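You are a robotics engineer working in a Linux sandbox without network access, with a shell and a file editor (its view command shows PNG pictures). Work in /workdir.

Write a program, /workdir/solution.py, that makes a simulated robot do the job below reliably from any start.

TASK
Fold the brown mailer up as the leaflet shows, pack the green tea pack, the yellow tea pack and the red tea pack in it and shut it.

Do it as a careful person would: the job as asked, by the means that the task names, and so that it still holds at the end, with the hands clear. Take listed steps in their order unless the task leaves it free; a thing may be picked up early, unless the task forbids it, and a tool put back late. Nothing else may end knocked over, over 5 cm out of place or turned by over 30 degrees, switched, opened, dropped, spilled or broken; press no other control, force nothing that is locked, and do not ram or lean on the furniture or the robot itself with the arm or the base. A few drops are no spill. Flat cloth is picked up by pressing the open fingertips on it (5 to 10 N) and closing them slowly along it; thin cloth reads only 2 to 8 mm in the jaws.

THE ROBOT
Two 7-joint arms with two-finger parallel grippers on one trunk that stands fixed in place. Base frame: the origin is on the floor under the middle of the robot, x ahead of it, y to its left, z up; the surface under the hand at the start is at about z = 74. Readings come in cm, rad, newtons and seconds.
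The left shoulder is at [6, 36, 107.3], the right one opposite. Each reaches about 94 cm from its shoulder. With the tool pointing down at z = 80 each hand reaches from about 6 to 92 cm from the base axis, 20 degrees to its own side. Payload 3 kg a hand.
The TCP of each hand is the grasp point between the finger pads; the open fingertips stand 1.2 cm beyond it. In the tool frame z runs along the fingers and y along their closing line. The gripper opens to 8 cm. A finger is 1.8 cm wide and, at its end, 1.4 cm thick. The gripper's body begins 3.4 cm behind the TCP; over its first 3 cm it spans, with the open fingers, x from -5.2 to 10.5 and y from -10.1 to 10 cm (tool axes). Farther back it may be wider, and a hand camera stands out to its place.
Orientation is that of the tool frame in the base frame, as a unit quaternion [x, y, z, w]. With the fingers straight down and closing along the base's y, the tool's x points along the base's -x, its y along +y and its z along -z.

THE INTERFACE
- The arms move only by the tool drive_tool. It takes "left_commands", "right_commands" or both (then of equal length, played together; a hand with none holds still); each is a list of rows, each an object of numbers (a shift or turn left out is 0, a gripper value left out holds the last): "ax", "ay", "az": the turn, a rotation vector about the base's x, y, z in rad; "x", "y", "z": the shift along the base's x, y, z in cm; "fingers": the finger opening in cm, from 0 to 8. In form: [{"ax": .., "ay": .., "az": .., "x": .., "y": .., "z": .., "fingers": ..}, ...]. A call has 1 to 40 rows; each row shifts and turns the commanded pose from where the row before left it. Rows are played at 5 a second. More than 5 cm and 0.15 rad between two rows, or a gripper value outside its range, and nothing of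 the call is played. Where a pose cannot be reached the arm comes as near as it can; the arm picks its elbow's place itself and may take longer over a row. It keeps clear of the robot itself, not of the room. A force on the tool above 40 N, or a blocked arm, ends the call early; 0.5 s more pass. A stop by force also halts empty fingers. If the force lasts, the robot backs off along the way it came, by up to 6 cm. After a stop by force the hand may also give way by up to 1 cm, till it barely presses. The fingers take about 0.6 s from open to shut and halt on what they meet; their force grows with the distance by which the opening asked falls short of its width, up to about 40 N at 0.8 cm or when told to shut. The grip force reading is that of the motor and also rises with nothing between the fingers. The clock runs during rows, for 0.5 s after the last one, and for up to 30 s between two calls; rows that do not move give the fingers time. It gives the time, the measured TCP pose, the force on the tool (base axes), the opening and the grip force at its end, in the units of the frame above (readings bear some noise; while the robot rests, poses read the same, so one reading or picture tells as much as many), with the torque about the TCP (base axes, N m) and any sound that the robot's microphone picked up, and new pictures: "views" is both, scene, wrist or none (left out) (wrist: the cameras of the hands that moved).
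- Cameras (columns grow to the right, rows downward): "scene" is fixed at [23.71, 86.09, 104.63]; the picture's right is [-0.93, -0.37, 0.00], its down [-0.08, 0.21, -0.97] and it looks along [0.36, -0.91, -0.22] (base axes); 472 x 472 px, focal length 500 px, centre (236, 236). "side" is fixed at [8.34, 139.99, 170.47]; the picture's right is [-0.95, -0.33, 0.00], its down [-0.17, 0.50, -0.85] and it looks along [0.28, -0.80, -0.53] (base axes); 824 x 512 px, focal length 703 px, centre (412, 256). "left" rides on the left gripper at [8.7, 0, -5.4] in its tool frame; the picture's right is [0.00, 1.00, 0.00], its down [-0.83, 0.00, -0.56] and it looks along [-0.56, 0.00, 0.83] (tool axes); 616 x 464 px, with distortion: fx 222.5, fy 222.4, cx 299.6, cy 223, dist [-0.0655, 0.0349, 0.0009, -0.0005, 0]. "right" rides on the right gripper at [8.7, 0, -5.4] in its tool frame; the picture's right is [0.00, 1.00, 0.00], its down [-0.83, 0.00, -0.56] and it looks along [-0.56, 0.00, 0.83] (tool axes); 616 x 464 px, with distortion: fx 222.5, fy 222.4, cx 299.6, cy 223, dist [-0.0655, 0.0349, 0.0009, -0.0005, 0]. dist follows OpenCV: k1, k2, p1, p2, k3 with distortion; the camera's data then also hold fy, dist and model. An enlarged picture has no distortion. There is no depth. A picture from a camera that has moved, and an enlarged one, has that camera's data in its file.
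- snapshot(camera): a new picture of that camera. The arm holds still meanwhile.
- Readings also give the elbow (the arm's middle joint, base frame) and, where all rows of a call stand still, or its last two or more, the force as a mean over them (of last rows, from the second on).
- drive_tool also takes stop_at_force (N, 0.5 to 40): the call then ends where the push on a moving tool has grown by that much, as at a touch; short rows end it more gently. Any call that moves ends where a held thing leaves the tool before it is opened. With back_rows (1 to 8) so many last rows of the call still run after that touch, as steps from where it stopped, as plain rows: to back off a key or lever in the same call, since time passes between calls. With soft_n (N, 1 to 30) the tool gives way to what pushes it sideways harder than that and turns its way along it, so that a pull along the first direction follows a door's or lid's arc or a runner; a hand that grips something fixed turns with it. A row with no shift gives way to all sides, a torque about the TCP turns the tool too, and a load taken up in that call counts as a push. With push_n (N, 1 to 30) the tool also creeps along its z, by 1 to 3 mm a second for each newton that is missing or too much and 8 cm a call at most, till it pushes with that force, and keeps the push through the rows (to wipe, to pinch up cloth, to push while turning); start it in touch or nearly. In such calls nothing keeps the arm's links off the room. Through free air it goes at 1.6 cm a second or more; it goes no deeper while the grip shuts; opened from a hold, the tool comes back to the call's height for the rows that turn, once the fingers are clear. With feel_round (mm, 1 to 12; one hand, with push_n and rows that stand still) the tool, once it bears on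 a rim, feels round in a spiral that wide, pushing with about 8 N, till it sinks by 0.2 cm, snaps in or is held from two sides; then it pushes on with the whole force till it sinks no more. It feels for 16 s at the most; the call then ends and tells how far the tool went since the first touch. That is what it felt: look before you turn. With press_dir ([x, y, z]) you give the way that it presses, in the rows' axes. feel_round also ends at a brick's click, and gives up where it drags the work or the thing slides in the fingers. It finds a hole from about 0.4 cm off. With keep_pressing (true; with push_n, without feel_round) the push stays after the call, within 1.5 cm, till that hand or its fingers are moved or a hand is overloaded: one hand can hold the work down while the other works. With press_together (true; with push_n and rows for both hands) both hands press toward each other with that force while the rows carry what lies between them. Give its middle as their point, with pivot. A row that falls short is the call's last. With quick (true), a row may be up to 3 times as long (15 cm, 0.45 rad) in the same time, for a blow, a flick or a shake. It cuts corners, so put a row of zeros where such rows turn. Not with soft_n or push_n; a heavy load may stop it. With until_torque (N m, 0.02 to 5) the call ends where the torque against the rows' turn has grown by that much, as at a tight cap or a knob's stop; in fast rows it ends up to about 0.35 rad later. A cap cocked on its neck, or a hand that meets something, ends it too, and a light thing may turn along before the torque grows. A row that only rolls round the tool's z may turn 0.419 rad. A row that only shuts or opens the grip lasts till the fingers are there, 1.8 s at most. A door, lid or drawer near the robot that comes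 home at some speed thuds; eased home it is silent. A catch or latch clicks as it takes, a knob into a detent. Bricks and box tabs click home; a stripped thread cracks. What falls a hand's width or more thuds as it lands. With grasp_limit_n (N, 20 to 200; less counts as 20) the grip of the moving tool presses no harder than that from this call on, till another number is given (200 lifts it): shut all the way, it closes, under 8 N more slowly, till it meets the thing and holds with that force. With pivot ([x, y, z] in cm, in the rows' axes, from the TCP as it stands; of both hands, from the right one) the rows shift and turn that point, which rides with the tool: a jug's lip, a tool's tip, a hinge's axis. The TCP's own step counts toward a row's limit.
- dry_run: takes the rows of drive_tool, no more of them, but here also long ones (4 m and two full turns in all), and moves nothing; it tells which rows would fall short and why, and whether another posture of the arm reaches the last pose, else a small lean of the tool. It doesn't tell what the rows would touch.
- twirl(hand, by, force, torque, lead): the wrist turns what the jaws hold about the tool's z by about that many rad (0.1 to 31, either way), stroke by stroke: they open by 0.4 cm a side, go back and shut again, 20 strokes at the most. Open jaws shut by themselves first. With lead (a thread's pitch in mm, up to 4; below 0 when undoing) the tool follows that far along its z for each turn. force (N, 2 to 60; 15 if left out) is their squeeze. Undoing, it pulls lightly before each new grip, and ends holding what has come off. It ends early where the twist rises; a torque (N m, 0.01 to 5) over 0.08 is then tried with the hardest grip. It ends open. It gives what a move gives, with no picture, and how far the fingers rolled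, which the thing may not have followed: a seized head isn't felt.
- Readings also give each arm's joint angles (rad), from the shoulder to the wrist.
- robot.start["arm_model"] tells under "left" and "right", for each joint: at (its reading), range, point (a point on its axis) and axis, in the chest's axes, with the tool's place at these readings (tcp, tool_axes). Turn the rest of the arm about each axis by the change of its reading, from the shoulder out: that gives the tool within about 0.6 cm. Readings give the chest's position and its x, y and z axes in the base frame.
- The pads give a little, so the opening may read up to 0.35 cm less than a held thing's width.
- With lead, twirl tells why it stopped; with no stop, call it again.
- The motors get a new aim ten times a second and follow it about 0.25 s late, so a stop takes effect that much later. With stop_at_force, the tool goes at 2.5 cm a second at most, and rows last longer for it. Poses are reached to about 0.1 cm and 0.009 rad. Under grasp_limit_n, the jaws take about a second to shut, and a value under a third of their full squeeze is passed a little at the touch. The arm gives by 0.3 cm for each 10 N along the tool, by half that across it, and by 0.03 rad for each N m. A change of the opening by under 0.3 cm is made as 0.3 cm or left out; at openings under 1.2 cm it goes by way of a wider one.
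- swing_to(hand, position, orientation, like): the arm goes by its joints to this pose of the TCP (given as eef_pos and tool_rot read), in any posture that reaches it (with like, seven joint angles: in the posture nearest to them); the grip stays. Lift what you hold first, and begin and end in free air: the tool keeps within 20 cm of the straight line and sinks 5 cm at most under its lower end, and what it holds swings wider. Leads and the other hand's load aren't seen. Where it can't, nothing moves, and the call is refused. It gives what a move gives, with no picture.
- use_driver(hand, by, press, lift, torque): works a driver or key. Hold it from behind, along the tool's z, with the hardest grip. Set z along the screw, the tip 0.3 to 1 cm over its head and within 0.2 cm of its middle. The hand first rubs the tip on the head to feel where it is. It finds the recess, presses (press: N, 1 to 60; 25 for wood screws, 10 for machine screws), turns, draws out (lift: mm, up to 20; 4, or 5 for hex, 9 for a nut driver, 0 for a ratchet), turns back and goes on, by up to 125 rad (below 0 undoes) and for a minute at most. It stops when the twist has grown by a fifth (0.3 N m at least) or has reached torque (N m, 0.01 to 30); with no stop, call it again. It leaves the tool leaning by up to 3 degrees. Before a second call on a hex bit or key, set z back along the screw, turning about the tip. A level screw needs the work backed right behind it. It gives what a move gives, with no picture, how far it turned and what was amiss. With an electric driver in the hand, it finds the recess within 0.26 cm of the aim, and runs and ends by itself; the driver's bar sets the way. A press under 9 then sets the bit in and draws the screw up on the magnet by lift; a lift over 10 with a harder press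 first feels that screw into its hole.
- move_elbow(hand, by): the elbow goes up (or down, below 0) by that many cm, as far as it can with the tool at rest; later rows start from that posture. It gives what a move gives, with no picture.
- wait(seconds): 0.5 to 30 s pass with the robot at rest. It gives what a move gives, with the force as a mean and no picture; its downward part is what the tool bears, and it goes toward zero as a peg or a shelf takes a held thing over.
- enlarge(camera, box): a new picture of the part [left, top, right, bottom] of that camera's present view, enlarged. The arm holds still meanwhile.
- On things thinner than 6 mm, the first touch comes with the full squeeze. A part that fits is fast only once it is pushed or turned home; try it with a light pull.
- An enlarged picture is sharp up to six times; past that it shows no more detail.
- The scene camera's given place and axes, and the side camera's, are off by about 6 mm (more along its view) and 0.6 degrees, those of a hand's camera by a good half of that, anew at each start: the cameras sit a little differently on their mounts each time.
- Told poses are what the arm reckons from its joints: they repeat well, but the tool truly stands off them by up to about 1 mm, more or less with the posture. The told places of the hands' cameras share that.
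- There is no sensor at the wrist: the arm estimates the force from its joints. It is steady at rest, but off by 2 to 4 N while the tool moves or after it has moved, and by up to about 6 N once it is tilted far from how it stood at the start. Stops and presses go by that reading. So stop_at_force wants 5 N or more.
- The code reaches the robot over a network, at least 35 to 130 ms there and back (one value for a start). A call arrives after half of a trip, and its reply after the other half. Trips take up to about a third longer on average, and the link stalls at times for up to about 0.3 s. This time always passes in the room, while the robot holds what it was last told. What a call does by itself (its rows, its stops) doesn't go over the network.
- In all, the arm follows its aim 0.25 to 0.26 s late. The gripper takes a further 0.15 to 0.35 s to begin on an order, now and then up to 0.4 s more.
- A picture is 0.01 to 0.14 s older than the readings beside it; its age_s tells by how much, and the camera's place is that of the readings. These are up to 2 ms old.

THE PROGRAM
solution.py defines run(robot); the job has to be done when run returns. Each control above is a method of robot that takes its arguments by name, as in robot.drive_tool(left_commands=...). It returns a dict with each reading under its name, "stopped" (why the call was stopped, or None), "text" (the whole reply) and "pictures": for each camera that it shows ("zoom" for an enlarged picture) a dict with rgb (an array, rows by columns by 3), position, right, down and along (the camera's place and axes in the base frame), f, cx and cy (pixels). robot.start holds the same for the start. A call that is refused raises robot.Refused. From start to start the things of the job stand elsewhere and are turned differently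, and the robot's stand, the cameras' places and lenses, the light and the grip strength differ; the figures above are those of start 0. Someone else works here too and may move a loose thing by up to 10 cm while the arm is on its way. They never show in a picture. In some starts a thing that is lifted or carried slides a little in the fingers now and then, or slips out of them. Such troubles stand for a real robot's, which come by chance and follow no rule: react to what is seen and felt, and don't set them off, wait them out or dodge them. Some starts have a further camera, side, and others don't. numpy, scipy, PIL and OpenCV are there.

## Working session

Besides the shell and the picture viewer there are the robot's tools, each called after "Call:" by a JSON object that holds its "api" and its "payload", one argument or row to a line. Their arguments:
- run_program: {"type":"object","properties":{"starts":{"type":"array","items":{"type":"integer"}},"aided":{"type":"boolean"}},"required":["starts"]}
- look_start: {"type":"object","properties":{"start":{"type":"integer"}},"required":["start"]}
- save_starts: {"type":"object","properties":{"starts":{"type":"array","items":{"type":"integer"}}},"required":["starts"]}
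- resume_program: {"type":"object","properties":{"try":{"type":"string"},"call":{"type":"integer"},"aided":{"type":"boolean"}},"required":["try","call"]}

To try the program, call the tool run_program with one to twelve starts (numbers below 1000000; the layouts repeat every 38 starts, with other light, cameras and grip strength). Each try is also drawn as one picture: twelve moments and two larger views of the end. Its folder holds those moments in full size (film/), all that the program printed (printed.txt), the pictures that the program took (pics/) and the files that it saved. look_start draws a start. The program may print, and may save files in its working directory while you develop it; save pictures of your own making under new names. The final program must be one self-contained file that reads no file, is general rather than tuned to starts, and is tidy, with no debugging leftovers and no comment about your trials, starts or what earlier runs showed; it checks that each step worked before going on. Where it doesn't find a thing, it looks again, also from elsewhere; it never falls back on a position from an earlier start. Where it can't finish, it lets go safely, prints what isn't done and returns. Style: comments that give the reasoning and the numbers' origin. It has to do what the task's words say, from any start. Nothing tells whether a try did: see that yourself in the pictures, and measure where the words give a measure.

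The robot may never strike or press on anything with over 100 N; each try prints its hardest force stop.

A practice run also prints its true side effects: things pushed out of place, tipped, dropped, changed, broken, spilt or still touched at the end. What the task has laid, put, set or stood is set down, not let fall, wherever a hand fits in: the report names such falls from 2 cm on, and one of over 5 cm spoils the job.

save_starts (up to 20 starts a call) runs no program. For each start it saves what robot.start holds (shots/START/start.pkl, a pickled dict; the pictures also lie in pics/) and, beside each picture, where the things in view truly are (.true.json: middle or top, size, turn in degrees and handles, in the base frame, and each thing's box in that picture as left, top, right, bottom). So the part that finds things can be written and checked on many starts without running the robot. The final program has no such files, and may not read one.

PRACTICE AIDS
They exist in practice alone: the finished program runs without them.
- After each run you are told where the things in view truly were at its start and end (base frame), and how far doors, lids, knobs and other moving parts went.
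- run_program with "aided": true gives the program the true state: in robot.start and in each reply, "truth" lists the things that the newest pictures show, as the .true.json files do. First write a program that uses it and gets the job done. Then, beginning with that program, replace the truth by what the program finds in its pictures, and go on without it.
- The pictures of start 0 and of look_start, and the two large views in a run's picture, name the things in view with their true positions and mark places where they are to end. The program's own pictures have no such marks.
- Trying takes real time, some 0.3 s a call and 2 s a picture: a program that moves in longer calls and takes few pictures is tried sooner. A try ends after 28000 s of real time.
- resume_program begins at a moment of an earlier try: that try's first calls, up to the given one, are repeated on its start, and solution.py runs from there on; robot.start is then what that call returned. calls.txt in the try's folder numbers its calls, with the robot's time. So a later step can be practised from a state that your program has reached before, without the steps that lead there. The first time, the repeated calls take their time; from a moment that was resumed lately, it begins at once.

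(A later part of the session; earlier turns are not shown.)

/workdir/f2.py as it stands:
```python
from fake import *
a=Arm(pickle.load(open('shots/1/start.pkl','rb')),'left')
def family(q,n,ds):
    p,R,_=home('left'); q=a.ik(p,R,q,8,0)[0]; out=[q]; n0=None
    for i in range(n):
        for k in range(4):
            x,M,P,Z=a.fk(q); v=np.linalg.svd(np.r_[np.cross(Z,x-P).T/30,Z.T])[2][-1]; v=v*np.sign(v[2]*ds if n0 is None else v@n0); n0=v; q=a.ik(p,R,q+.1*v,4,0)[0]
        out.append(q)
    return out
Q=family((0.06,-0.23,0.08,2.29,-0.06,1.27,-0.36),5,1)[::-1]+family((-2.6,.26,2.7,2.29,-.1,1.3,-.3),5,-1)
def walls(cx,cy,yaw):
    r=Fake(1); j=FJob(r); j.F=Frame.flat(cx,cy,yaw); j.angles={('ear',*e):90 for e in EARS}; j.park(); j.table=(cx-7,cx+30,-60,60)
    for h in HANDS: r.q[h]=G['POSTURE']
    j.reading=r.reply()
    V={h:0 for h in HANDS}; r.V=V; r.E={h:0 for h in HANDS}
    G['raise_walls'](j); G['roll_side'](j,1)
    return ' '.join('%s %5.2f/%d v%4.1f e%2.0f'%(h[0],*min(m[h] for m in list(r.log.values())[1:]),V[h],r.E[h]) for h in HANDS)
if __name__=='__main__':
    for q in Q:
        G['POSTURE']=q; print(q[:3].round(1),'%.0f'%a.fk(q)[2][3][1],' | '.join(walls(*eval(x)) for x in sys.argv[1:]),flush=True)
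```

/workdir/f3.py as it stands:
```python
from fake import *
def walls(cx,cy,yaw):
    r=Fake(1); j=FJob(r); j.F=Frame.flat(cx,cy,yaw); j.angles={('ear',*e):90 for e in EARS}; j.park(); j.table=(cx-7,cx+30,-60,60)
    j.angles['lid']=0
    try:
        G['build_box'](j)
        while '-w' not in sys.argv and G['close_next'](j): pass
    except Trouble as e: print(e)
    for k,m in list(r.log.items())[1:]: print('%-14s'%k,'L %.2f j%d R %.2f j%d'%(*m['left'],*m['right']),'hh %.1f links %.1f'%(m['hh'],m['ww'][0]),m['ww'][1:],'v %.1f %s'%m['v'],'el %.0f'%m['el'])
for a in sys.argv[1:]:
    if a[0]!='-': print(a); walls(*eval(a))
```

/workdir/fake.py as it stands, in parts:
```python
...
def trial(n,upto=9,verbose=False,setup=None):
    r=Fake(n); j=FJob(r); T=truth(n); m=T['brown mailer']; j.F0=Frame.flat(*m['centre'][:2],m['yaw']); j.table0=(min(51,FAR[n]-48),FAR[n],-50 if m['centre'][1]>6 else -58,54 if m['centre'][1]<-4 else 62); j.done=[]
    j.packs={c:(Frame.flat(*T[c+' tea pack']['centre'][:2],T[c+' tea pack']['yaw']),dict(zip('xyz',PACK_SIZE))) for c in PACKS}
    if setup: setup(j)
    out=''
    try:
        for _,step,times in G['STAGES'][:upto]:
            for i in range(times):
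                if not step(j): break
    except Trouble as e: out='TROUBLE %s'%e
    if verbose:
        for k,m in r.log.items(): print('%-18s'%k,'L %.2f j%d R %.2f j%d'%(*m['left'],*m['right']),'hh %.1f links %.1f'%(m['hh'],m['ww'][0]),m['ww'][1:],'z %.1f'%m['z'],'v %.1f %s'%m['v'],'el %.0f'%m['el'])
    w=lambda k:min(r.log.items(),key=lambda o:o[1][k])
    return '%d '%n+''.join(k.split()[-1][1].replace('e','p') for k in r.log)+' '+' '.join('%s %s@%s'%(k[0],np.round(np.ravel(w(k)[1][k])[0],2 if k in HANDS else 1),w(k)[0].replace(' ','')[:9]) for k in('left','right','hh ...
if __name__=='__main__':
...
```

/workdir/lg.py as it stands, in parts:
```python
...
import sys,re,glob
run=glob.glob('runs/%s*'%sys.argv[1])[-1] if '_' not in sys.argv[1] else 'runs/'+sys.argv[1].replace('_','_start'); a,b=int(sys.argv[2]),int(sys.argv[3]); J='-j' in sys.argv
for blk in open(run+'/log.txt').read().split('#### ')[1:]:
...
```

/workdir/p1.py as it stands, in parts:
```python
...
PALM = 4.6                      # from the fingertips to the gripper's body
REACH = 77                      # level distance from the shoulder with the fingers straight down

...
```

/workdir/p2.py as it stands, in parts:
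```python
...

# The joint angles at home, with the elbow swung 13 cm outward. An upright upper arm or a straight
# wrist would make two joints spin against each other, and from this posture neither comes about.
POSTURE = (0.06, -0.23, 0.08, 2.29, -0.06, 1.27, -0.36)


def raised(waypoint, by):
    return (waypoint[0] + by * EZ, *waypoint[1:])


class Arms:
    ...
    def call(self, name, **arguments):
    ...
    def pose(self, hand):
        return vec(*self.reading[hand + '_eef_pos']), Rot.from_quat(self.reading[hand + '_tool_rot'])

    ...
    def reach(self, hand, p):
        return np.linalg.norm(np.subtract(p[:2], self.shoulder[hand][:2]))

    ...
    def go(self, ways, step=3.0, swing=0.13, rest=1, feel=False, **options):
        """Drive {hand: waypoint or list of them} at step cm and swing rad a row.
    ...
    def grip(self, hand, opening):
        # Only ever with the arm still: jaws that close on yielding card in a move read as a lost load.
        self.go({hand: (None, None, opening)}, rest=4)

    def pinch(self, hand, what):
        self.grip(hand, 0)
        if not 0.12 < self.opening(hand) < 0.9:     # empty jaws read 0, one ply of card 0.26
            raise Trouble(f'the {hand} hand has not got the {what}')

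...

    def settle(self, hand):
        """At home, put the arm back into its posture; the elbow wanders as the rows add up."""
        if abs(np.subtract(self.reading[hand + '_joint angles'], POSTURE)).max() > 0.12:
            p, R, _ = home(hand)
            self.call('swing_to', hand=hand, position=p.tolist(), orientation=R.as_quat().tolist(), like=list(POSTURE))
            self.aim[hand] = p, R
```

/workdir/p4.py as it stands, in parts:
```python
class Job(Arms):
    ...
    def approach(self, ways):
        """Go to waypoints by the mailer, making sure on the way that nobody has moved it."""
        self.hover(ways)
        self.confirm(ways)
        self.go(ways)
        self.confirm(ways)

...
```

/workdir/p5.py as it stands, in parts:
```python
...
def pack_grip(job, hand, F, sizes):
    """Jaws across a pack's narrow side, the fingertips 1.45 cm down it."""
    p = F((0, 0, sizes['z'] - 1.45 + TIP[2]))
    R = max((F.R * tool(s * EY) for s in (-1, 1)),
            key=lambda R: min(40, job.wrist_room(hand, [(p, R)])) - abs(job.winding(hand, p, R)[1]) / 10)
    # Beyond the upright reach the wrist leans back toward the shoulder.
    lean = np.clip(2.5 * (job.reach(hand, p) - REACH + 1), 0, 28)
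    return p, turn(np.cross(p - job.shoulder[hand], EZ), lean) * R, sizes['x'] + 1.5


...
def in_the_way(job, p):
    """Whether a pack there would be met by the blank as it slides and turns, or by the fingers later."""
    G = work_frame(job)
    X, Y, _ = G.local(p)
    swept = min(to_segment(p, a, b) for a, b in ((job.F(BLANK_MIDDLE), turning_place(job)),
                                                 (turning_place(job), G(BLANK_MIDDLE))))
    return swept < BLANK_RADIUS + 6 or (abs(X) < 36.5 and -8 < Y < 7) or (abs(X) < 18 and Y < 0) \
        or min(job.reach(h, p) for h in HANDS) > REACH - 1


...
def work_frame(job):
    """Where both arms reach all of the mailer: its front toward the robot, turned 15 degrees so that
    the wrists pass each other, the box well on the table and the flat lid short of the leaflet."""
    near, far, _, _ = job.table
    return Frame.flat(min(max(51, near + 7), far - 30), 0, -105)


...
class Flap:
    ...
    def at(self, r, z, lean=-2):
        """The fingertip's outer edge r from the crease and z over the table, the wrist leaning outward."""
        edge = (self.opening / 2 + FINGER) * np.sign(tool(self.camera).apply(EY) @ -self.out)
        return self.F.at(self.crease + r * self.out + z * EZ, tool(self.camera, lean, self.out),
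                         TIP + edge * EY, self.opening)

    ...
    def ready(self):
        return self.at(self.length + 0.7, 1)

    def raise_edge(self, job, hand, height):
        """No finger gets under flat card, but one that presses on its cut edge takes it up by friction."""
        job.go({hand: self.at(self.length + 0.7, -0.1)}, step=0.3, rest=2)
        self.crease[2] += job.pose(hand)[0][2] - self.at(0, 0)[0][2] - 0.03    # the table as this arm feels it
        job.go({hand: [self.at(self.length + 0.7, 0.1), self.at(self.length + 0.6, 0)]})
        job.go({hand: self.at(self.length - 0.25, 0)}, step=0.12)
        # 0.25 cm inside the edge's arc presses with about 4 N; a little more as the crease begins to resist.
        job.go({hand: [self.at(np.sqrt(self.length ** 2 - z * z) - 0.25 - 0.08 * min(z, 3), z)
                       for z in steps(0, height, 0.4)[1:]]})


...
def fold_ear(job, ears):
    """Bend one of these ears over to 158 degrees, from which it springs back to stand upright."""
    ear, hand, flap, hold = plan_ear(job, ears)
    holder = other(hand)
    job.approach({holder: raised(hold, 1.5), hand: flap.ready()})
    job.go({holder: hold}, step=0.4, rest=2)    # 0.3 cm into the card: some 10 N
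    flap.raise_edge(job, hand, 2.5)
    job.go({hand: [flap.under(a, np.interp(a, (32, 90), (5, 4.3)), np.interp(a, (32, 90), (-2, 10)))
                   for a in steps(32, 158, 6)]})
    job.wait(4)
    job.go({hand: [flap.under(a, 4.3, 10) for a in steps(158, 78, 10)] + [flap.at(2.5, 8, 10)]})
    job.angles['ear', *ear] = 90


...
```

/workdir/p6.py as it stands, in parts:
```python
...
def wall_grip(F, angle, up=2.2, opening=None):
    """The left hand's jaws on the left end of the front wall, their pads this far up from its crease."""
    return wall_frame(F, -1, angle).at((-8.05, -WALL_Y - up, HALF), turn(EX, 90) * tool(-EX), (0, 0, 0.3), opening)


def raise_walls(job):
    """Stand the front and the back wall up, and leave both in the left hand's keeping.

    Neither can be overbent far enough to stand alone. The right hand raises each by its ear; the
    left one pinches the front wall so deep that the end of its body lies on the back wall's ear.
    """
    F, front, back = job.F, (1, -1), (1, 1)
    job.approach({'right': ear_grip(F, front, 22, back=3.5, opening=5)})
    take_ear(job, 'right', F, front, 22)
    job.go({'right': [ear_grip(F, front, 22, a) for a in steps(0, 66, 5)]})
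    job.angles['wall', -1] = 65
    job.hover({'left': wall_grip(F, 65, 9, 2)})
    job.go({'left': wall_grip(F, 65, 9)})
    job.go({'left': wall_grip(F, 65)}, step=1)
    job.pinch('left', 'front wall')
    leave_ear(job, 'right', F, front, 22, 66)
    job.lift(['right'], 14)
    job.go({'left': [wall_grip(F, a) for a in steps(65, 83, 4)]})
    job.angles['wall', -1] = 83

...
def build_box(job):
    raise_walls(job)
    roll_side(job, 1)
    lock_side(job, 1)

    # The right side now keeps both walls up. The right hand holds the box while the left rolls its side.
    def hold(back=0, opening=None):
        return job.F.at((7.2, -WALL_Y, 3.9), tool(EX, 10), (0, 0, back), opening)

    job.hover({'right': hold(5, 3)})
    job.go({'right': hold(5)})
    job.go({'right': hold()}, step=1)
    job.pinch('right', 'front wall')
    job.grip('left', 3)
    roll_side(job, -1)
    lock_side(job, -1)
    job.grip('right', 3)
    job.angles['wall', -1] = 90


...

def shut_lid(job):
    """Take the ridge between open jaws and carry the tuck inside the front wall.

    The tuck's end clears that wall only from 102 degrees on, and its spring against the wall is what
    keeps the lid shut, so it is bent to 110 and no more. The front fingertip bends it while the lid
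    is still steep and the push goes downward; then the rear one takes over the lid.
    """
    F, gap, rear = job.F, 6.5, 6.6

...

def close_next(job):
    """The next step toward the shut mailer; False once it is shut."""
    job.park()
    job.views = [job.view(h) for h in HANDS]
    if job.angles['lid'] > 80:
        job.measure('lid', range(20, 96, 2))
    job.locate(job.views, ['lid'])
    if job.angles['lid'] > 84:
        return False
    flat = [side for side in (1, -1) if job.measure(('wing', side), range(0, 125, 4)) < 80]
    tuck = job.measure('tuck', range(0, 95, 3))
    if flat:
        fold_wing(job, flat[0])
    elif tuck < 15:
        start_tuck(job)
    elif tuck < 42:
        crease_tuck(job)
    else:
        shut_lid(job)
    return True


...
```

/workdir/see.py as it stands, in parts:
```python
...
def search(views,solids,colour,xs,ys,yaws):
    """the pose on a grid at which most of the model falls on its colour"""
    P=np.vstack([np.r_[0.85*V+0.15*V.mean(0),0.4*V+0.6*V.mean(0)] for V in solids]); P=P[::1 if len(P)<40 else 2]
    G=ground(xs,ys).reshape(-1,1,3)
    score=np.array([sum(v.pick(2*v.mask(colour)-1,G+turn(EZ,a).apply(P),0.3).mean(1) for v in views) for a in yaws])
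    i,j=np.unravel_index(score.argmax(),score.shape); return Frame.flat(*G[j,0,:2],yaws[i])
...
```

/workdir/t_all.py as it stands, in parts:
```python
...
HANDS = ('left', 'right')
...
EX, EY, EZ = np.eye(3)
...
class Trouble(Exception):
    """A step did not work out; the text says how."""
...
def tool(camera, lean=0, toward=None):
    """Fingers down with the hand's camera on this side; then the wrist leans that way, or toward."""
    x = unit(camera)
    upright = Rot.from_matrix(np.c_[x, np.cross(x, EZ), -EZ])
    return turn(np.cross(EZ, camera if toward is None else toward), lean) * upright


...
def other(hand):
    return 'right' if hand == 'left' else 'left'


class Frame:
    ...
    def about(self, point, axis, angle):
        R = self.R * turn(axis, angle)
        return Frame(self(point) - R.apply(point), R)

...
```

```bash
cd /workdir && python - <<'E'
from f2 import Q
print(Q[0].round(2),Q[10].round(2))
def sub(f,a,b):
    s=open(f).read(); assert a in s,(f,a); open(f,'w').write(s.replace(a,b,1))
sub('p2.py','''# The joint angles at home, with the elbow swung 13 cm outward. An upright upper arm or a straight
# wrist would make two joints spin against each other, and from this posture neither comes about.
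POSTURE = (0.06, -0.23, 0.08, 2.29, -0.06, 1.27, -0.36)
''','''# Joint angles of either arm at home, worked out from the arm's model: the elbow straight up,
# 19 cm outward and 19 cm inward.
ELBOW_UP = (0.06, -0.23, 0.08, 2.29, -0.06, 1.27, -0.36)
ELBOW_OUT = %s
ELBOW_IN = %s
'''%(tuple(Q[10].round(2).tolist()),tuple(Q[0].round(2).tolist())))
sub('p2.py','''    def settle(self, hand):
        """At home, put the arm back into its posture; the elbow wanders as the rows add up."""
        if abs(np.subtract(self.reading[hand + '_joint angles'], POSTURE)).max() > 0.12:''','''    def settle(self, hand, posture=ELBOW_UP):
        """At home, put the arm into a known posture; the elbow wanders as the rows add up."""
        if abs(np.subtract(self.reading[hand + '_joint angles'], posture)).max() > 0.12:''')
sub('p2.py','like=list(POSTURE)','like=list(posture)')
sub('p6.py','''    F, front, back = job.F, (1, -1), (1, 1)
''','''    F, front, back = job.F, (1, -1), (1, 1)
    # Both wrists will lean toward the robot. With the elbows up they would pass through the
    # straight position, where two joints have to spin against each other.
    job.settle('left', ELBOW_OUT)
    job.settle('right', ELBOW_IN)
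''')
sub('p6.py','''    job.pinch('right', 'front wall')
    job.grip('left', 3)
''','''    job.pinch('right', 'front wall')
    job.go({'left': wall_grip(job.F, 89, 2.1)}, swing=0.05)
    job.grip('left', 3)
''')
sub('p2.py','''        self.go({hand: (None, None, opening)}, rest=4)
''','''        rows = [{'fingers': float(opening)}] * 5
        if self.call('drive_tool', **{hand + '_commands': rows})['stopped']:
            self.aim = {h: self.pose(h) for h in HANDS}
            raise Trouble(self.reading['stopped'])
''')
sub('fake.py',"""    w=lambda k:min(r.log.items(),key=lambda o:o[1][k])
""","""    w=lambda k:min(r.log.items(),key=lambda o:o[1][k]); t,m=max(r.log.items(),key=lambda o:o[1]['v']); out='v%.1f %s@%s '%(*m['v'],t.replace(' ','')[:9])+out
""")
sub('fake.py',"' t%d n%d '%(r.t,r.n)","' '")
E
python f3.py 47,0,-105 57,0,-105 | cut -c1-180; (M=0.1 W=2.5 python fake.py $(seq 0 18) > /tmp/a.txt &  M=0.1 W=2.5 python fake.py $(seq 19 37) > /tmp/b.txt; wait); grep -v "^ " /tmp/a.txt /tmp/b.txt -h | sed 's/aoooouuuootrh//' | cut -c1-170
```

```text
[-1.21 -0.7   1.17  2.26  0.51  1.41 -0.86] [-1.6   0.74  1.97  2.24 -0.66  1.52  0.17]
47,0,-105
1 raise_walls  L 0.25 j4 R 0.28 j4 hh 2.2 links 3.0 (7, 8) v 1.5 l5 el 66
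2 roll_side1   L 9.00 j0 R 0.27 j4 hh 2.0 links 2.7 (6, 8) v 2.1 r7 el 17
3 lock_side1   L 0.53 j2 R 0.37 j4 hh 2.0 links 3.6 (6, 8) v 1.3 l5 el 51
4 roll_side-   L 0.56 j2 R 9.00 j0 hh 2.0 links 5.1 (8, 7) v 2.1 l7 el 62
5 lock_side-   L 0.61 j4 R 0.39 j4 hh 2.1 links 6.4 (8, 7) v 1.1 l7 el 37
6 fold_wing1   L 0.60 j4 R 0.42 j4 hh 2.5 links 7.3 (7, 9) v 1.0 l7 el 40
7 fold_wing-   L 0.74 j4 R 0.60 j4 hh 2.5 links 7.3 (9, 7) v 1.0 r7 el 41
8 start_tuck   L 9.00 j0 R 0.43 j4 hh 11.2 links 8.1 (5, 6) v 1.7 r5 el 39
9 crease_tuck  L 0.59 j4 R 9.00 j0 hh 14.6 links 16.3 (6, 8) v 2.4 l5 el 36
10 shut_lid    L 0.54 j4 R 9.00 j0 hh 15.2 links 11.5 (5, 8) v 1.3 l6 el 35
57,0,-105
1 raise_walls  L 0.37 j4 R 0.38 j4 hh 2.2 links 3.0 (7, 8) v 1.6 l5 el 66
2 roll_side1   L 9.00 j0 R 0.51 j2 hh 2.0 links 2.7 (6, 8) v 1.7 r7 el 14
3 lock_side1   L 0.44 j2 R 0.54 j4 hh 2.0 links 3.6 (6, 8) v 1.1 l5 el 50
4 roll_side-   L 0.49 j2 R 9.00 j0 hh 2.0 links 5.1 (8, 7) v 1.5 l7 el 60
5 lock_side-   L 0.73 j4 R 0.56 j4 hh 2.1 links 6.2 (5, 6) v 1.1 l7 el 36
6 fold_wing1   L 0.60 j4 R 0.59 j4 hh 2.5 links 7.3 (7, 9) v 1.2 l4 el 40
7 fold_wing-   L 0.58 j2 R 0.60 j4 hh 2.5 links 7.3 (9, 7) v 1.4 l4 el 41
8 start_tuck   L 9.00 j0 R 0.54 j4 hh 8.6 links 8.6 (5, 6) v 1.7 r7 el 39
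9 crease_tuck  L 0.60 j4 R 9.00 j0 hh 99.0 links 14.9 (5, 8) v 1.9 l6 el 38
10 shut_lid    L 0.53 j4 R 9.00 j0 hh 99.0 links 13.3 (5, 8) v 3.6 l4 el 36
0 tpppolooo l 0.17@4fold_ear r 0.32@9raise_wa h 2.0@10roll_si w 2.7@10roll_si v1.9 r7@10roll_si 
1 tppolooo l 0.27@8raise_wa r 0.04@14put_iny h 2.0@9roll_sid w 2.7@9roll_sid v5.3 r1@3fold_ear 
2 tolooo l 0.31@6raise_wa r 0.32@6raise_wa h 2.0@7roll_sid w 2.7@7roll_sid v1.9 r7@7roll_sid 
3 tpppolooo l 0.25@9raise_wa r 0.22@2set_asid h 2.0@10roll_si w 2.7@10roll_si v5.6 r1@4fold_ear 
4 tppolooo l 0.31@13put_ing r 0.27@5fold_ear h 2.0@9roll_sid w 1.4@3fold_ear v6.5 r3@5fold_ear 
5 tppolooo l 0.31@8raise_wa r 0.32@8raise_wa h 2.0@9roll_sid w 2.7@9roll_sid v1.9 r7@9roll_sid 
6 tpppoooo l 0.28@8raise_wa r 0.26@4fold_ear h 2.0@9roll_sid w 2.7@9roll_sid v5.4 r3@4fold_ear 
7 tppolooo l 0.28@8raise_wa r 0.23@5fold_ear h 2.0@9roll_sid w 2.7@9roll_sid v6.0 r1@5fold_ear 
8 tpppolooo l 0.27@9raise_wa r 0.09@16put_inr h 2.0@10roll_si w 2.7@10roll_si v4.4 r1@4fold_ear 
9 tpppolooo l 0.31@9raise_wa r 0.18@4fold_ear h 2.0@10roll_si w 2.7@10roll_si v1.9 r7@10roll_si 
10 tppolooo l 0.31@8raise_wa r 0.29@5fold_ear h 2.0@9roll_sid w 2.7@9roll_sid v5.4 r5@5fold_ear 
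11 tppolooo l 0.31@8raise_wa r 0.33@8raise_wa h 2.0@9roll_sid w 2.7@9roll_sid v2.4 r4@2set_asid 
12 tpppolooo l 0.33@9raise_wa r 0.35@9raise_wa h 2.0@10roll_si w 2.7@10roll_si v1.9 l6@20crease_ 
13 tppolooo l 0.34@8raise_wa r 0.36@8raise_wa h 2.0@9roll_sid w 2.7@9roll_sid v1.9 l6@19crease_ 
14 tpolooo l 0.31@7raise_wa r 0.32@7raise_wa h 2.0@8roll_sid w 2.7@8roll_sid v1.9 r7@8roll_sid 
15 tpolooo l 0.29@3slide_bl r 0.32@7raise_wa h 2.0@8roll_sid w 2.7@8roll_sid v1.9 r7@8roll_sid 
16 tppolooo l 0.31@8raise_wa r -0.85@5fold_ear h 2.0@9roll_sid w 2.7@9roll_sid v5.3 r3@5fold_ear 
17 tppolooo l 0.31@8raise_wa r 0.32@8raise_wa h 2.0@9roll_sid w 2.7@9roll_sid v1.9 r7@9roll_sid 
18 tpolooo l 0.31@7raise_wa r 0.32@7raise_wa h 2.0@8roll_sid w 2.7@8roll_sid v1.9 r7@8roll_sid 
19 tppolooo l 0.31@8raise_wa r 0.29@5fold_ear h 2.0@9roll_sid w 2.7@9roll_sid v4.2 r5@5fold_ear 
20 tpolooo l 0.31@7raise_wa r 0.32@7raise_wa h 2.0@8roll_sid w 2.7@8roll_sid v1.9 r7@8roll_sid 
21 tppolooo l 0.31@8raise_wa r 0.32@8raise_wa h 2.0@9roll_sid w 2.7@9roll_sid v1.9 r7@9roll_sid 
22 tppolooo l 0.31@8raise_wa r 0.29@3fold_ear h 2.0@9roll_sid w 2.7@9roll_sid v4.0 r3@3fold_ear 
23 tpppolooo l 0.31@9raise_wa r 0.27@6fold_ear h 2.0@10roll_si w 2.7@10roll_si v6.5 r3@6fold_ear 
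24 tppolooo l 0.31@8raise_wa r 0.32@8raise_wa h 2.0@9roll_sid w 2.7@9roll_sid v1.9 r7@9roll_sid 
25 tpollooo l -53.47@20shut_li r 0.39@8raise_wa h 2.0@9roll_sid w 2.7@9roll_sid v5.1 l4@20shut_li 
26 tpppolooo l -53.44@21shut_li r 0.39@9raise_wa h 2.0@10roll_si w 2.7@10roll_si v5.3 l4@21shut_li 
27 tppolooo l 0.31@8raise_wa r 0.27@5fold_ear h 2.0@9roll_sid w 2.7@9roll_sid v6.5 r3@5fold_ear 
28 tppolooo l 0.18@3fold_ear r 0.29@5fold_ear h 2.0@9roll_sid w 2.7@9roll_sid v5.6 r5@5fold_ear 
29 tpppolooo l 0.3@9raise_wa r 0.15@16put_inr h 2.0@10roll_si w 2.7@10roll_si v2.0 r7@10roll_si 
30 tpppolooo l 0.26@5slide_bl r 0.31@9raise_wa h 2.0@10roll_si w 2.7@10roll_si v3.2 r5@4fold_ear 
31 tppolooo l 0.31@8raise_wa r 0.29@5fold_ear h 2.0@9roll_sid w 2.7@9roll_sid v5.5 r5@5fold_ear 
32 tppolooo l 0.33@8raise_wa r 0.35@8raise_wa h 2.0@9roll_sid w 2.7@9roll_sid v2.2 r5@3fold_ear 
33 tpppolooo l 0.31@9raise_wa r 0.27@6fold_ear h 2.0@10roll_si w 2.7@10roll_si v6.4 r3@6fold_ear 
34 tpolooo l 0.34@7raise_wa r 0.35@4fold_ear h 2.0@8roll_sid w 2.7@8roll_sid v2.9 r5@4fold_ear 
35 tppolooo l 0.09@3fold_ear r 0.27@5fold_ear h 2.0@9roll_sid w 2.7@9roll_sid v6.4 r3@5fold_ear 
36 tpppolooo l 0.22@4fold_ear r 0.32@9raise_wa h 2.0@10roll_si w 2.7@10roll_si v1.9 r7@10roll_si 
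37 tpppolooo l 0.31@9raise_wa r 0.18@15put_iny h 2.0@10roll_si w 2.7@10roll_si v5.9 r1@4fold_ear 
```

```bash
cd /workdir && python - <<'E'
def sub(f,a,b):
    s=open(f).read(); assert a in s,(f,a); open(f,'w').write(s.replace(a,b,1))
s=open('p6.py').read()
i,j=s.index('def shut_lid'),s.index('def close_next')
s=s[:i]+s[i:j].replace("'left'","'right'").replace('tool(-EX)','tool(EX)')+s[j:]
open('p6.py','w').write(s)
sub('p5.py','near + 7','near + 6.5')
sub('p5.py','''    job.approach({holder: raised(hold, 1.5), hand: flap.ready()})
    job.go({holder: hold}, step=0.4, rest=2)    # 0.3 cm into the card: some 10 N''','''    job.approach({holder: raised(hold, 0.9), hand: flap.ready()})
    job.go({holder: hold}, step=0.1, rest=2)    # 0.3 cm into the card: some 10 N''')
sub('p5.py','''job.go({hand: self.at(self.length + 0.7, -0.1)}, step=0.3, rest=2)''','''job.go({hand: self.at(self.length + 0.7, -0.1)}, step=0.12, rest=2)''')
E
python f3.py 47,0,-105 60,0,-105 | cut -c1-180 | grep "^9\|^10\|^[0-9]*,"; M=0.1 W=2.5 python fake.py 1 8 16 35 4 | cut -c1-200
cat > nv.py <<'E'
"""nv.py RUN [-a]: one line per step of each start of a run"""
import sys,glob,re
for d in sorted(glob.glob('runs/%s*'%sys.argv[1].replace('_','_start'))):
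    print('##',d[5:]); out=[]; A=int(sys.argv[2]) if len(sys.argv)>2 and sys.argv[2][0]!='-' else 0
    for l in open(d+'/notes.txt'):
        l=re.sub(r'\s+',' ',l).replace('[ ','[').replace(' ]',']').replace(', ',',').strip(); n,k=l.split()[:2]
        if int(n)<A: continue
        if '-a' in sys.argv: out.append('\n'+l[:170]); continue
        if k=='>>': out.append('\n%s %s'%(n,l.split('>> ')[1][:22]))
        elif k=='==': out.append('\n'+l)
        elif k=='confirm': out.append('c'+l.split()[2][1:] if float(l.split()[2])<.96 else '')
        elif k=='locate':
            m=re.search(r'q(\S+) .*?(?:off (\[.*?\] \S+))? ?((?:lid=\S+ )?(?:[A-Z]+=\S+ ?)*)( \[.*)?$',l); t='q%s %s %s'%(m[1][1:],m[2] or '',m[3])
            if out and out[-1].startswith('q'): out.pop()
            out.append(t)
        elif k=='measure': out.append('' if 'ear' in l else l.split('measure ')[1].replace("'",''))
        elif k=='pack': out.append(l[len(n)+6:][:60] if float(re.search(r'q(\S+)',l)[1])<.7 or ' 3.0' not in l else '')
        elif k=='moved': out.append('' if '-m' not in sys.argv else l[len(n):].replace(' tea pack',''))
        elif k=='~': out.append('' if 'as much as was asked' in l else '!%s %s'%(n,l[len(n)+3:].replace('the force on the tool passed its limit at','')[:60]))
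        else: out.append(l[:200])
    t=''
    for o in out:
        if o.startswith('q') and t.split('\n')[-1].count(' q.'): t=t[:t.rindex(' q.')]+''.join(' '+w for w in t[t.rindex(' q.'):].split(' ') if w.startswith('!'))
        t+=(' '+o if o else '')
    print(t.replace(' \n','\n').strip())
E
python nv.py 064_1
```

```text
47,0,-105
9 crease_tuck  L 0.59 j4 R 9.00 j0 hh 14.6 links 16.3 (6, 8) v 2.4 l5 el 36
10 shut_lid    L 9.00 j0 R 0.54 j4 hh 99.0 links 15.8 (8, 6) v 1.3 r7 el 37
60,0,-105
9 crease_tuck  L 0.60 j4 R 9.00 j0 hh 99.0 links 14.5 (5, 8) v 2.0 l6 el 38
10 shut_lid    L 9.00 j0 R 0.70 j4 hh 99.0 links 17.5 (8, 6) v 2.1 r4 el 37
   14 put_iny 206 right 0.04 [ 37.3 -37.8  88.7] [-0.19 -0.98  0.  ] [-0. -0. -1.] [ 0.07 -0.33 -0.16  2.99 -0.11  0.48 -1.36] pack_next:1096 put_in:785 take_pack:707 fly:334
   14 put_iny 207 right 0.04 [ 37.3 -37.8  85.7] [-0.19 -0.98  0.  ] [-0. -0. -1.] [ 0.08 -0.2  -0.17  3.   -0.1   0.34 -1.37] pack_next:1096 put_in:785 take_pack:708
   14 put_iny 208 right 0.06 [ 37.3 -37.8  81. ] [-0.19 -0.98  0.  ] [-0. -0. -1.] [ 0.13  0.03 -0.17  2.98  0.04  0.14 -1.46] pack_next:1096 put_in:785 take_pack:713
   14 put_iny 209 right 0.09 [ 37.3 -37.8  78.4] [-0.19 -0.98  0.  ] [-0. -0. -1.] [ 0.06  0.16 -0.05  2.95  0.23  0.04 -1.6 ] pack_next:1096 put_in:785 take_pack:714
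   14 put_iny 211 right 0.08 [ 37.3 -37.8  79. ] [-0.19 -0.98  0.  ] [-0. -0. -1.] [ 0.11  0.13 -0.1   2.95  0.22  0.06 -1.59] pack_next:1096 put_in:788 carry:726
   14 put_iny 212 right 0.07 [ 37.6 -37.2  81.2] [-0.28 -0.96  0.  ] [-0. -0. -1.] [ 0.26  0.02 -0.28  2.97  0.05  0.15 -1.36] pack_next:1096 put_in:790 carry:726
1 tppoloooaoooouuuootrh l 0.27@8raise_wa r 0.04@14put_iny h 2.0@9roll_sid w 2.7@9roll_sid v5.3 r1@3fold_ear 
   3 set_asider 45 right 0.1 [ 39. -37.  84.] [-0.8  0.6  0. ] [-0.  0. -1.] [-0.56 -0.09  0.58  2.94  0.17  0.28  0.5 ] lay_out:957 look:627 park:569 lift:296
   16 put_inr 243 right 0.09 [ 39.  -37.   88.7] [-0.8  0.6  0. ] [-0.  0. -1.] [-0.13 -0.27  0.11  2.94  0.07  0.47  0.57] pack_next:1096 put_in:785 take_pack:707 fly:334
   16 put_inr 244 right 0.09 [ 39.  -37.   85.7] [-0.8  0.6  0. ] [-0.  0. -1.] [-0.14 -0.15  0.12  2.95  0.05  0.35  0.58] pack_next:1096 put_in:785 take_pack:708
8 tpppoloooaoooouuuootrh l 0.27@9raise_wa r 0.09@16put_inr h 2.0@10roll_si w 2.7@10roll_si v4.4 r1@4fold_ear 
   5 fold_ear 72 right -0.84 [ 40.9 -13.9  87.5] [-0.97  0.26  0.  ] [ 0.04  0.17 -0.98] [-1.17  0.03  1.75  2.76  0.36  0.27  0.5 ] lay_out:957 look:627 park:572
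16 tppoloooaoooouuuootrh l 0.31@8raise_wa r -0.84@5fold_ear h 2.0@9roll_sid w 2.7@9roll_sid v5.3 r3@5fold_ear 
   3 fold_ear 46 left 0.1 [55.6 23.  95. ] [ 0.9  -0.44  0.  ] [-0.08 -0.16 -0.98] [ 0.26  0.09 -0.04  2.29  0.24  0.82 -3.55] lay_out:957 look:627 park:572
35 tppoloooaoooouuuootrh l 0.09@3fold_ear r 0.27@5fold_ear h 2.0@9roll_sid w 2.7@9roll_sid v6.4 r3@5fold_ear 
   3 fold_ear 43 links [2.4 5.  6. ] [71.5  8.2 75.2] [51.2 -0.5 78.7] lay_out:970 fold_ear:898
   3 fold_ear 45 links [1.5 5.  6. ] [71.5  8.2 75.2] [52.6 -0.4 77.4] lay_out:970 fold_ear:901
4 tppoloooaoooouuuootrh l 0.31@13put_ing r 0.27@5fold_ear h 2.0@9roll_sid w 1.4@3fold_ear v6.5 r3@5fold_ear 
## 064_start1
0 == stage 0 None q.93 [0. 0.03] -0.3 
10 == stage 1 (30,78,-70,54) q.96 [-0.01 0.06] -0.2 
14 set_aside red q.96 [0.02 0.05] -0.2 
30 set_aside green q.96 [0.04 0.05] -0.2 
46 fold_ear [(1,-1),(1,1) !55 stopped in row 5 (left hand):  40 N (the readings are from a
55 let_go q.93 [0.03 0.05] -0.3 
61 fold_ear [(1,-1),(1,1) q.96 [-0.08 0.04] -0.1 RFE=91
82 slide_blank [(1,-1)] q.96 [-0.05 0.06] 0.0 RFE=90
99 fold_ear [(1,1),(-1,1) q.94 [-0.04 0.04] -0.2 RBE=91 RFE=90
120 fold_ear [(-1,1),(-1,- q.94 [0.02 -0.02] 0.0 LBE=94 RBE=91 RFE=90
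141 fold_ear [(-1,-1)] q.94 [-0.08 0.] 0.1 LBE=94 LFE=92 RBE=91 RFE=90
162 == stage 2 (30,78,-70,54)
162 raise_walls
195 roll_side 1
205 lock_side 1 !210 heard: click,click !220 left hand out of reach,approached as far as the arm can: row
220 let_go
```

```bash
cd /workdir && python - <<'E'
def sub(f,a,b):
    s=open(f).read(); assert a in s,(f,a); open(f,'w').write(s.replace(a,b,1))
sub('p5.py','''    # Beyond the upright reach the wrist leans back toward the shoulder.
    lean = np.clip(2.5 * (job.reach(hand, p) - REACH + 1), 0, 28)''','''    # Outside the upright reach the wrist leans toward it.
    lean = np.interp(job.reach(hand, p), (NEAREST - 8, NEAREST, REACH - 1, REACH + 10), (-16, 0, 0, 28))''')
sub('p5.py','''or min(job.reach(h, p) for h in HANDS) > REACH - 1''','''or not NEAREST < min(job.reach(h, p) for h in HANDS) < REACH - 1''')
sub('p1.py','''REACH = 77                      # level distance from the shoulder with the fingers straight down''','''NEAREST, REACH = 35, 77         # level distances from the shoulder that suit the fingers straight down''')
E
./mk dev
```

```text
(no output)
```

Call:
{"api": "run_program", "payload": {
  "starts": [26,1,4],
  "aided": true
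}}

```text
start 26: the program ran to its end; ended at 485 s after 254 calls; force stops 0; side effects: none; picture: runs/065_start26/film.png
truly, at the start (base frame, cm): brown mailer middle [59.0, -10.0, 74.1], turned -91.0 degrees; green tea pack middle [79.3, 19.6, 75.5], turned -99.0 degrees; brown mailer inside top [59.4, -10.0, 74.3], turned -91.0 degrees; yellow tea pack middle [70.9, -37.1, 75.5], turned 90.0 degrees; red tea pack middle [87.6, -27.3, 75.5], turned 176.0 degrees; brown mailer left inner wall middle [59.3, 9.1, 74.1], turned to 0.0 degrees (shut 90.0, open 0.0); brown mailer left wall top middle [59.2, 5.9, 74.1], turned to 0.0 degrees (shut 90.0, open 0.0); brown mailer left front ear middle [50.5, 2.2, 74.1], turned to -0.0 degrees (shut 90.0, open 0.0); brown mailer left outer wall middle [59.2, 2.7, 74.1], turned to -0.0 degrees (shut 90.0, open 0.0); brown mailer left back ear middle [67.8, 2.0, 74.1], turned to 0.0 degrees (shut 90.0, open 0.0); brown mailer front wall middle [50.3, -9.9, 74.1], turned to -0.0 degrees (shut 90.0, open 0.0); brown mailer right front ear middle [50.2, -22.0, 74.1], turned to -0.0 degrees (shut 90.0, open 0.0); brown mailer right inner wall middle [58.8, -29.2, 74.1], turned to 0.0 degrees (shut 90.0, open 0.0); brown mailer right wall top middle [58.8, -26.0, 74.1], turned to 0.0 degrees (shut 90.0, open 0.0); brown mailer back wall middle [67.8, -10.1, 74.1], turned to -0.0 degrees (shut 90.0, open 0.0); brown mailer left lid wing middle [76.7, 0.6, 74.1], turned to 0.0 degrees (shut 90.0, open 0.0)
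truly, at the end (base frame, cm): brown mailer middle [54.6, -0.3, 78.2], turned -106.0 degrees; green tea pack middle [78.4, 27.2, 75.5], turned -99.0 degrees; brown mailer inside top [55.0, -0.4, 78.0], turned -106.0 degrees; yellow tea pack middle [72.8, -40.9, 75.5], turned 90.0 degrees; red tea pack middle [79.2, -49.7, 75.5], turned 176.0 degrees; brown mailer right wall top middle [54.0, -14.1, 81.7], turned to 36.7 degrees (shut 90.0, open 0.0); brown mailer right front ear middle [50.4, -9.2, 84.7], turned to 84.9 degrees (shut 90.0, open 0.0); brown mailer right inner wall middle [55.8, -12.0, 83.0], turned to 62.0 degrees (shut 90.0, open 0.0); brown mailer left front ear middle [55.9, 10.0, 84.8], turned to 74.1 degrees (shut 90.0, open 0.0); brown mailer left inner wall middle [59.9, 18.2, 78.2], turned to -0.0 degrees (shut 90.0, open 0.0); brown mailer right outer wall middle [52.8, -11.9, 79.8], turned to 51.7 degrees (shut 90.0, open 0.0); brown mailer left wall top middle [59.0, 15.1, 78.2], turned to -0.0 degrees (shut 90.0, open 0.0); brown mailer left outer wall middle [58.1, 12.0, 78.2], turned to 0.0 degrees (shut 90.0, open 0.0); brown mailer right back ear middle [58.6, -11.7, 76.8], turned to 82.8 degrees (shut 90.0, open 0.0); brown mailer front wall middle [50.6, 0.9, 85.0], turned to 51.9 degrees (shut 90.0, open 0.0); brown mailer right lid wing middle [66.9, -15.1, 74.2], turned to 0.1 degrees (shut 90.0, open 0.0)
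truly, parts that move: brown mailer left inner wall turns from 90 (shut) to 0 (open) degrees: 0 at the start, 0 to 0 on the way, -0 at the end; brown mailer left wall top turns from 90 (shut) to 0 (open) degrees: 0 at the start, 0 to 0.1 on the way, -0 at the end; brown mailer left front ear turns from 90 (shut) to 0 (open) degrees: -0 at the start, -0 to 159.2 on the way, 74.1 at the end; brown mailer left outer wall turns from 90 (shut) to 0 (open) degrees: -0 at the start, -0 to 0.9 on the way, 0 at the end; brown mailer left back ear turns from 90 (shut) to 0 (open) degrees: 0 at the start, 0 to 158.6 on the way, 90.3 at the end; brown mailer front wall turns from 90 (shut) to 0 (open) degrees: -0 at the start, -0.1 to 92.2 on the way, 51.9 at the end; brown mailer right front ear turns from 90 (shut) to 0 (open) degrees: -0 at the start, -0 to 156 on the way, 84.9 at the end; brown mailer right inner wall turns from 90 (shut) to 0 (open) degrees: 0 at the start, 0 to 111.3 on the way, 62 at the end
the tabs on the right have not clicked home; trying again
STOP 254 folding the walls the tabs on the right have not clicked home

start 1: the program ran to its end; ended at 458 s after 231 calls; force stops 0; side effects: none; picture: runs/065_start1/film.png
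truly, at the start (base frame, cm): brown mailer middle [47.0, -4.7, 74.1], turned -88.0 degrees; green tea pack middle [62.0, 18.1, 75.5], turned -130.0 degrees; brown mailer inside top [47.4, -4.7, 74.3], turned -88.0 degrees; yellow tea pack middle [37.3, -37.8, 75.5], turned -11.0 degrees; red tea pack middle [64.0, -23.4, 75.5], turned 84.0 degrees; brown mailer right inner wall middle [47.7, -23.8, 74.1], turned to 0.0 degrees (shut 90.0, open 0.0); brown mailer left lid wing middle [64.1, 6.8, 74.1], turned to 0.0 degrees (shut 90.0, open 0.0); brown mailer right wall top middle [47.6, -20.7, 74.1], turned to 0.0 degrees (shut 90.0, open 0.0); brown mailer left back ear middle [55.2, 7.8, 74.1], turned to 0.0 degrees (shut 90.0, open 0.0); brown mailer right front ear middle [38.8, -17.1, 74.1], turned to -0.0 degrees (shut 90.0, open 0.0); brown mailer right outer wall middle [47.5, -17.4, 74.1], turned to -0.0 degrees (shut 90.0, open 0.0); brown mailer left wall top middle [46.4, 11.3, 74.1], turned to 0.0 degrees (shut 90.0, open 0.0); brown mailer left inner wall middle [46.2, 14.5, 74.1], turned to 0.0 degrees (shut 90.0, open 0.0); brown mailer lid middle [64.4, -4.0, 74.1], turned to -0.0 degrees (shut 90.0, open 0.0); brown mailer left outer wall middle [46.5, 8.1, 74.1], turned to -0.0 degrees (shut 90.0, open 0.0); brown mailer back wall middle [55.8, -4.3, 74.1], turned to -0.0 degrees (shut 90.0, open 0.0)
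truly, at the end (base frame, cm): brown mailer middle [48.4, -0.3, 74.1], turned -104.0 degrees; green tea pack middle [66.0, 28.0, 75.5], turned -130.0 degrees; brown mailer inside top [48.8, -0.4, 74.3], turned -104.0 degrees; yellow tea pack middle [43.2, -38.0, 75.5], turned -11.0 degrees; red tea pack middle [68.0, -32.1, 75.5], turned 84.0 degrees; brown mailer right lid wing middle [52.9, -12.6, 85.7], turned to 0.2 degrees (shut 90.0, open 0.0); brown mailer left lid wing middle [58.2, 8.4, 85.7], turned to 0.1 degrees (shut 90.0, open 0.0); brown mailer tuck flap middle [56.5, -2.4, 93.8], turned to -0.0 degrees (shut 90.0, open 0.0); brown mailer right wall top middle [46.1, -9.5, 80.1], turned to 69.4 degrees (shut 90.0, open 0.0); brown mailer left inner wall middle [53.2, 18.3, 74.2], turned to 0.0 degrees (shut 90.0, open 0.0); brown mailer right back ear middle [49.6, -10.4, 77.2], turned to 89.5 degrees (shut 90.0, open 0.0); brown mailer left wall top middle [52.4, 15.2, 74.2], turned to -0.0 degrees (shut 90.0, open 0.0); brown mailer lid middle [55.5, -2.1, 85.6], turned to 0.2 degrees (shut 90.0, open 0.0); brown mailer left front ear middle [47.2, 9.7, 77.2], turned to 90.8 degrees (shut 90.0, open 0.0); brown mailer right outer wall middle [46.0, -9.8, 77.1], turned to 89.8 degrees (shut 90.0, open 0.0); brown mailer right inner wall middle [46.2, -9.2, 77.3], turned to 109.4 degrees (shut 90.0, open 0.0)
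truly, parts that move: brown mailer right inner wall turns from 90 (shut) to 0 (open) degrees: 0 at the start, 0 to 113.7 on the way, 109.4 at the end; brown mailer left lid wing turns from 90 (shut) to 0 (open) degrees: 0 at the start, 0 to 0.1 on the way, 0.1 at the end; brown mailer right wall top turns from 90 (shut) to 0 (open) degrees: 0 at the start, 0 to 81.7 on the way, 69.4 at the end; brown mailer left back ear turns from 90 (shut) to 0 (open) degrees: 0 at the start, 0 to 159.2 on the way, 91.1 at the end; brown mailer right front ear turns from 90 (shut) to 0 (open) degrees: -0 at the start, -0 to 157.1 on the way, 89.5 at the end; brown mailer right outer wall turns from 90 (shut) to 0 (open) degrees: -0 at the start, -0 to 90.1 on the way, 89.8 at the end; brown mailer left wall top turns from 90 (shut) to 0 (open) degrees: 0 at the start, 0 to 0 on the way, -0 at the end; brown mailer left inner wall turns from 90 (shut) to 0 (open) degrees: 0 at the start, 0 to 0.1 on the way, 0 at the end
the tabs on the right have not clicked home; trying again
STOP 231 folding the walls the tabs on the right have not clicked home

start 4: the program ran to its end; ended at 799 s after 480 calls; force stops 1, the hardest at 40 N; side effects: none; picture: runs/065_start4/film.png
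truly, at the start (base frame, cm): brown mailer middle [59.9, 8.0, 74.1], turned 1.0 degrees; green tea pack middle [45.6, 41.2, 75.5], turned -51.0 degrees; brown mailer inside top [59.9, 8.4, 74.3], turned 1.0 degrees; yellow tea pack middle [48.0, -24.5, 75.5], turned 66.0 degrees; red tea pack middle [41.0, -8.4, 75.5], turned -149.0 degrees; brown mailer tuck flap middle [59.5, 33.7, 74.1], turned to -0.0 degrees (shut 90.0, open 0.0); brown mailer front wall middle [60.0, -0.8, 74.1], turned to 0.0 degrees (shut 90.0, open 0.0); brown mailer left front ear middle [47.9, -0.9, 74.1], turned to -0.0 degrees (shut 90.0, open 0.0); brown mailer lid middle [59.6, 25.4, 74.1], turned to -0.0 degrees (shut 90.0, open 0.0); brown mailer left lid wing middle [48.8, 25.4, 74.1], turned to 0.0 degrees (shut 90.0, open 0.0); brown mailer right lid wing middle [70.5, 25.7, 74.1], turned to 0.0 degrees (shut 90.0, open 0.0); brown mailer right front ear middle [72.1, -0.5, 74.1], turned to -0.0 degrees (shut 90.0, open 0.0); brown mailer left outer wall middle [47.1, 7.8, 74.1], turned to -0.0 degrees (shut 90.0, open 0.0); brown mailer back wall middle [59.8, 16.8, 74.1], turned to -0.0 degrees (shut 90.0, open 0.0); brown mailer left wall top middle [43.9, 7.7, 74.1], turned to 0.0 degrees (shut 90.0, open 0.0); brown mailer left back ear middle [47.7, 16.4, 74.1], turned to 0.0 degrees (shut 90.0, open 0.0)
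truly, at the end (base frame, cm): brown mailer middle [62.7, 7.5, 74.2], turned 6.0 degrees; green tea pack middle [45.6, 41.2, 75.5], turned -51.0 degrees; brown mailer inside top [62.6, 7.9, 74.3], turned 6.0 degrees; yellow tea pack middle [51.1, -33.0, 75.5], turned 66.0 degrees; red tea pack middle [43.0, -40.1, 75.5], turned -149.0 degrees; brown mailer left lid wing middle [49.9, 23.7, 74.2], turned to 0.1 degrees (shut 90.0, open 0.0); brown mailer tuck flap middle [59.8, 33.1, 74.2], turned to 0.0 degrees (shut 90.0, open 0.0); brown mailer lid middle [60.7, 24.8, 74.2], turned to -0.0 degrees (shut 90.0, open 0.0); brown mailer left back ear middle [49.7, 14.8, 74.2], turned to 0.2 degrees (shut 90.0, open 0.0); brown mailer back wall middle [61.7, 16.3, 74.2], turned to -0.0 degrees (shut 90.0, open 0.0); brown mailer right lid wing middle [71.5, 26.2, 74.2], turned to 0.6 degrees (shut 90.0, open 0.0); brown mailer left outer wall middle [50.0, 6.1, 74.2], turned to -0.0 degrees (shut 90.0, open 0.0); brown mailer left wall top middle [46.8, 5.7, 74.2], turned to -0.0 degrees (shut 90.0, open 0.0); brown mailer left inner wall middle [43.6, 5.4, 74.2], turned to 0.0 degrees (shut 90.0, open 0.0); brown mailer left front ear middle [53.1, -2.3, 76.5], turned to 63.4 degrees (shut 90.0, open 0.0); brown mailer right back ear middle [73.7, 17.5, 74.2], turned to 0.8 degrees (shut 90.0, open 0.0)
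truly, parts that move: brown mailer tuck flap turns from 90 (shut) to 0 (open) degrees: -0 at the start, -0 to -0 on the way, 0 at the end; brown mailer front wall turns from 90 (shut) to 0 (open) degrees: 0 at the start, 0 to 0.3 on the way, 0 at the end; brown mailer left front ear turns from 90 (shut) to 0 (open) degrees: -0 at the start, -0 to 110.1 on the way, 63.4 at the end; brown mailer lid turns from 90 (shut) to 0 (open) degrees: -0 at the start, -0 to 0.3 on the way, -0 at the end; brown mailer left lid wing turns from 90 (shut) to 0 (open) degrees: 0 at the start, -0.1 to 0.1 on the way, 0.1 at the end; brown mailer right lid wing turns from 90 (shut) to 0 (open) degrees: 0 at the start, 0 to 0.6 on the way, 0.6 at the end; brown mailer right front ear turns from 90 (shut) to 0 (open) degrees: -0 at the start, -0 to 1 on the way, 0.9 at the end; brown mailer left outer wall turns from 90 (shut) to 0 (open) degrees: -0 at the start, -0 to 0.2 on the way, -0 at the end
a pose was out of reach; trying again
a pose was out of reach; trying again
stopped in row 4 (left hand): the force on the tool passed its limit at 40 N (the readings are from after the stop); the commanded pose is now the measured one; trying again
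a pose was out of reach; trying again
a pose was out of reach; trying again
a pose was out of reach; trying again
a pose was out of reach; trying again
a pose was out of reach; trying again
a pose was out of reach; trying again
a pose was out of reach; trying again
a pose was out of reach; trying again
a pose was out of reach; trying again
a pose was out of reach; trying again
a pose was out of reach; trying again
a pose was out of reach; trying again
a pose was out of reach; trying again
a pose was out of reach; trying again
a pose was out of reach; trying again
a pose was out of reach; trying again
a pose was out of reach; trying again
a pose was out of reach; trying again
a pose was out of reach; trying again
STOP 480 laying the blank out a pose was out of reach
```

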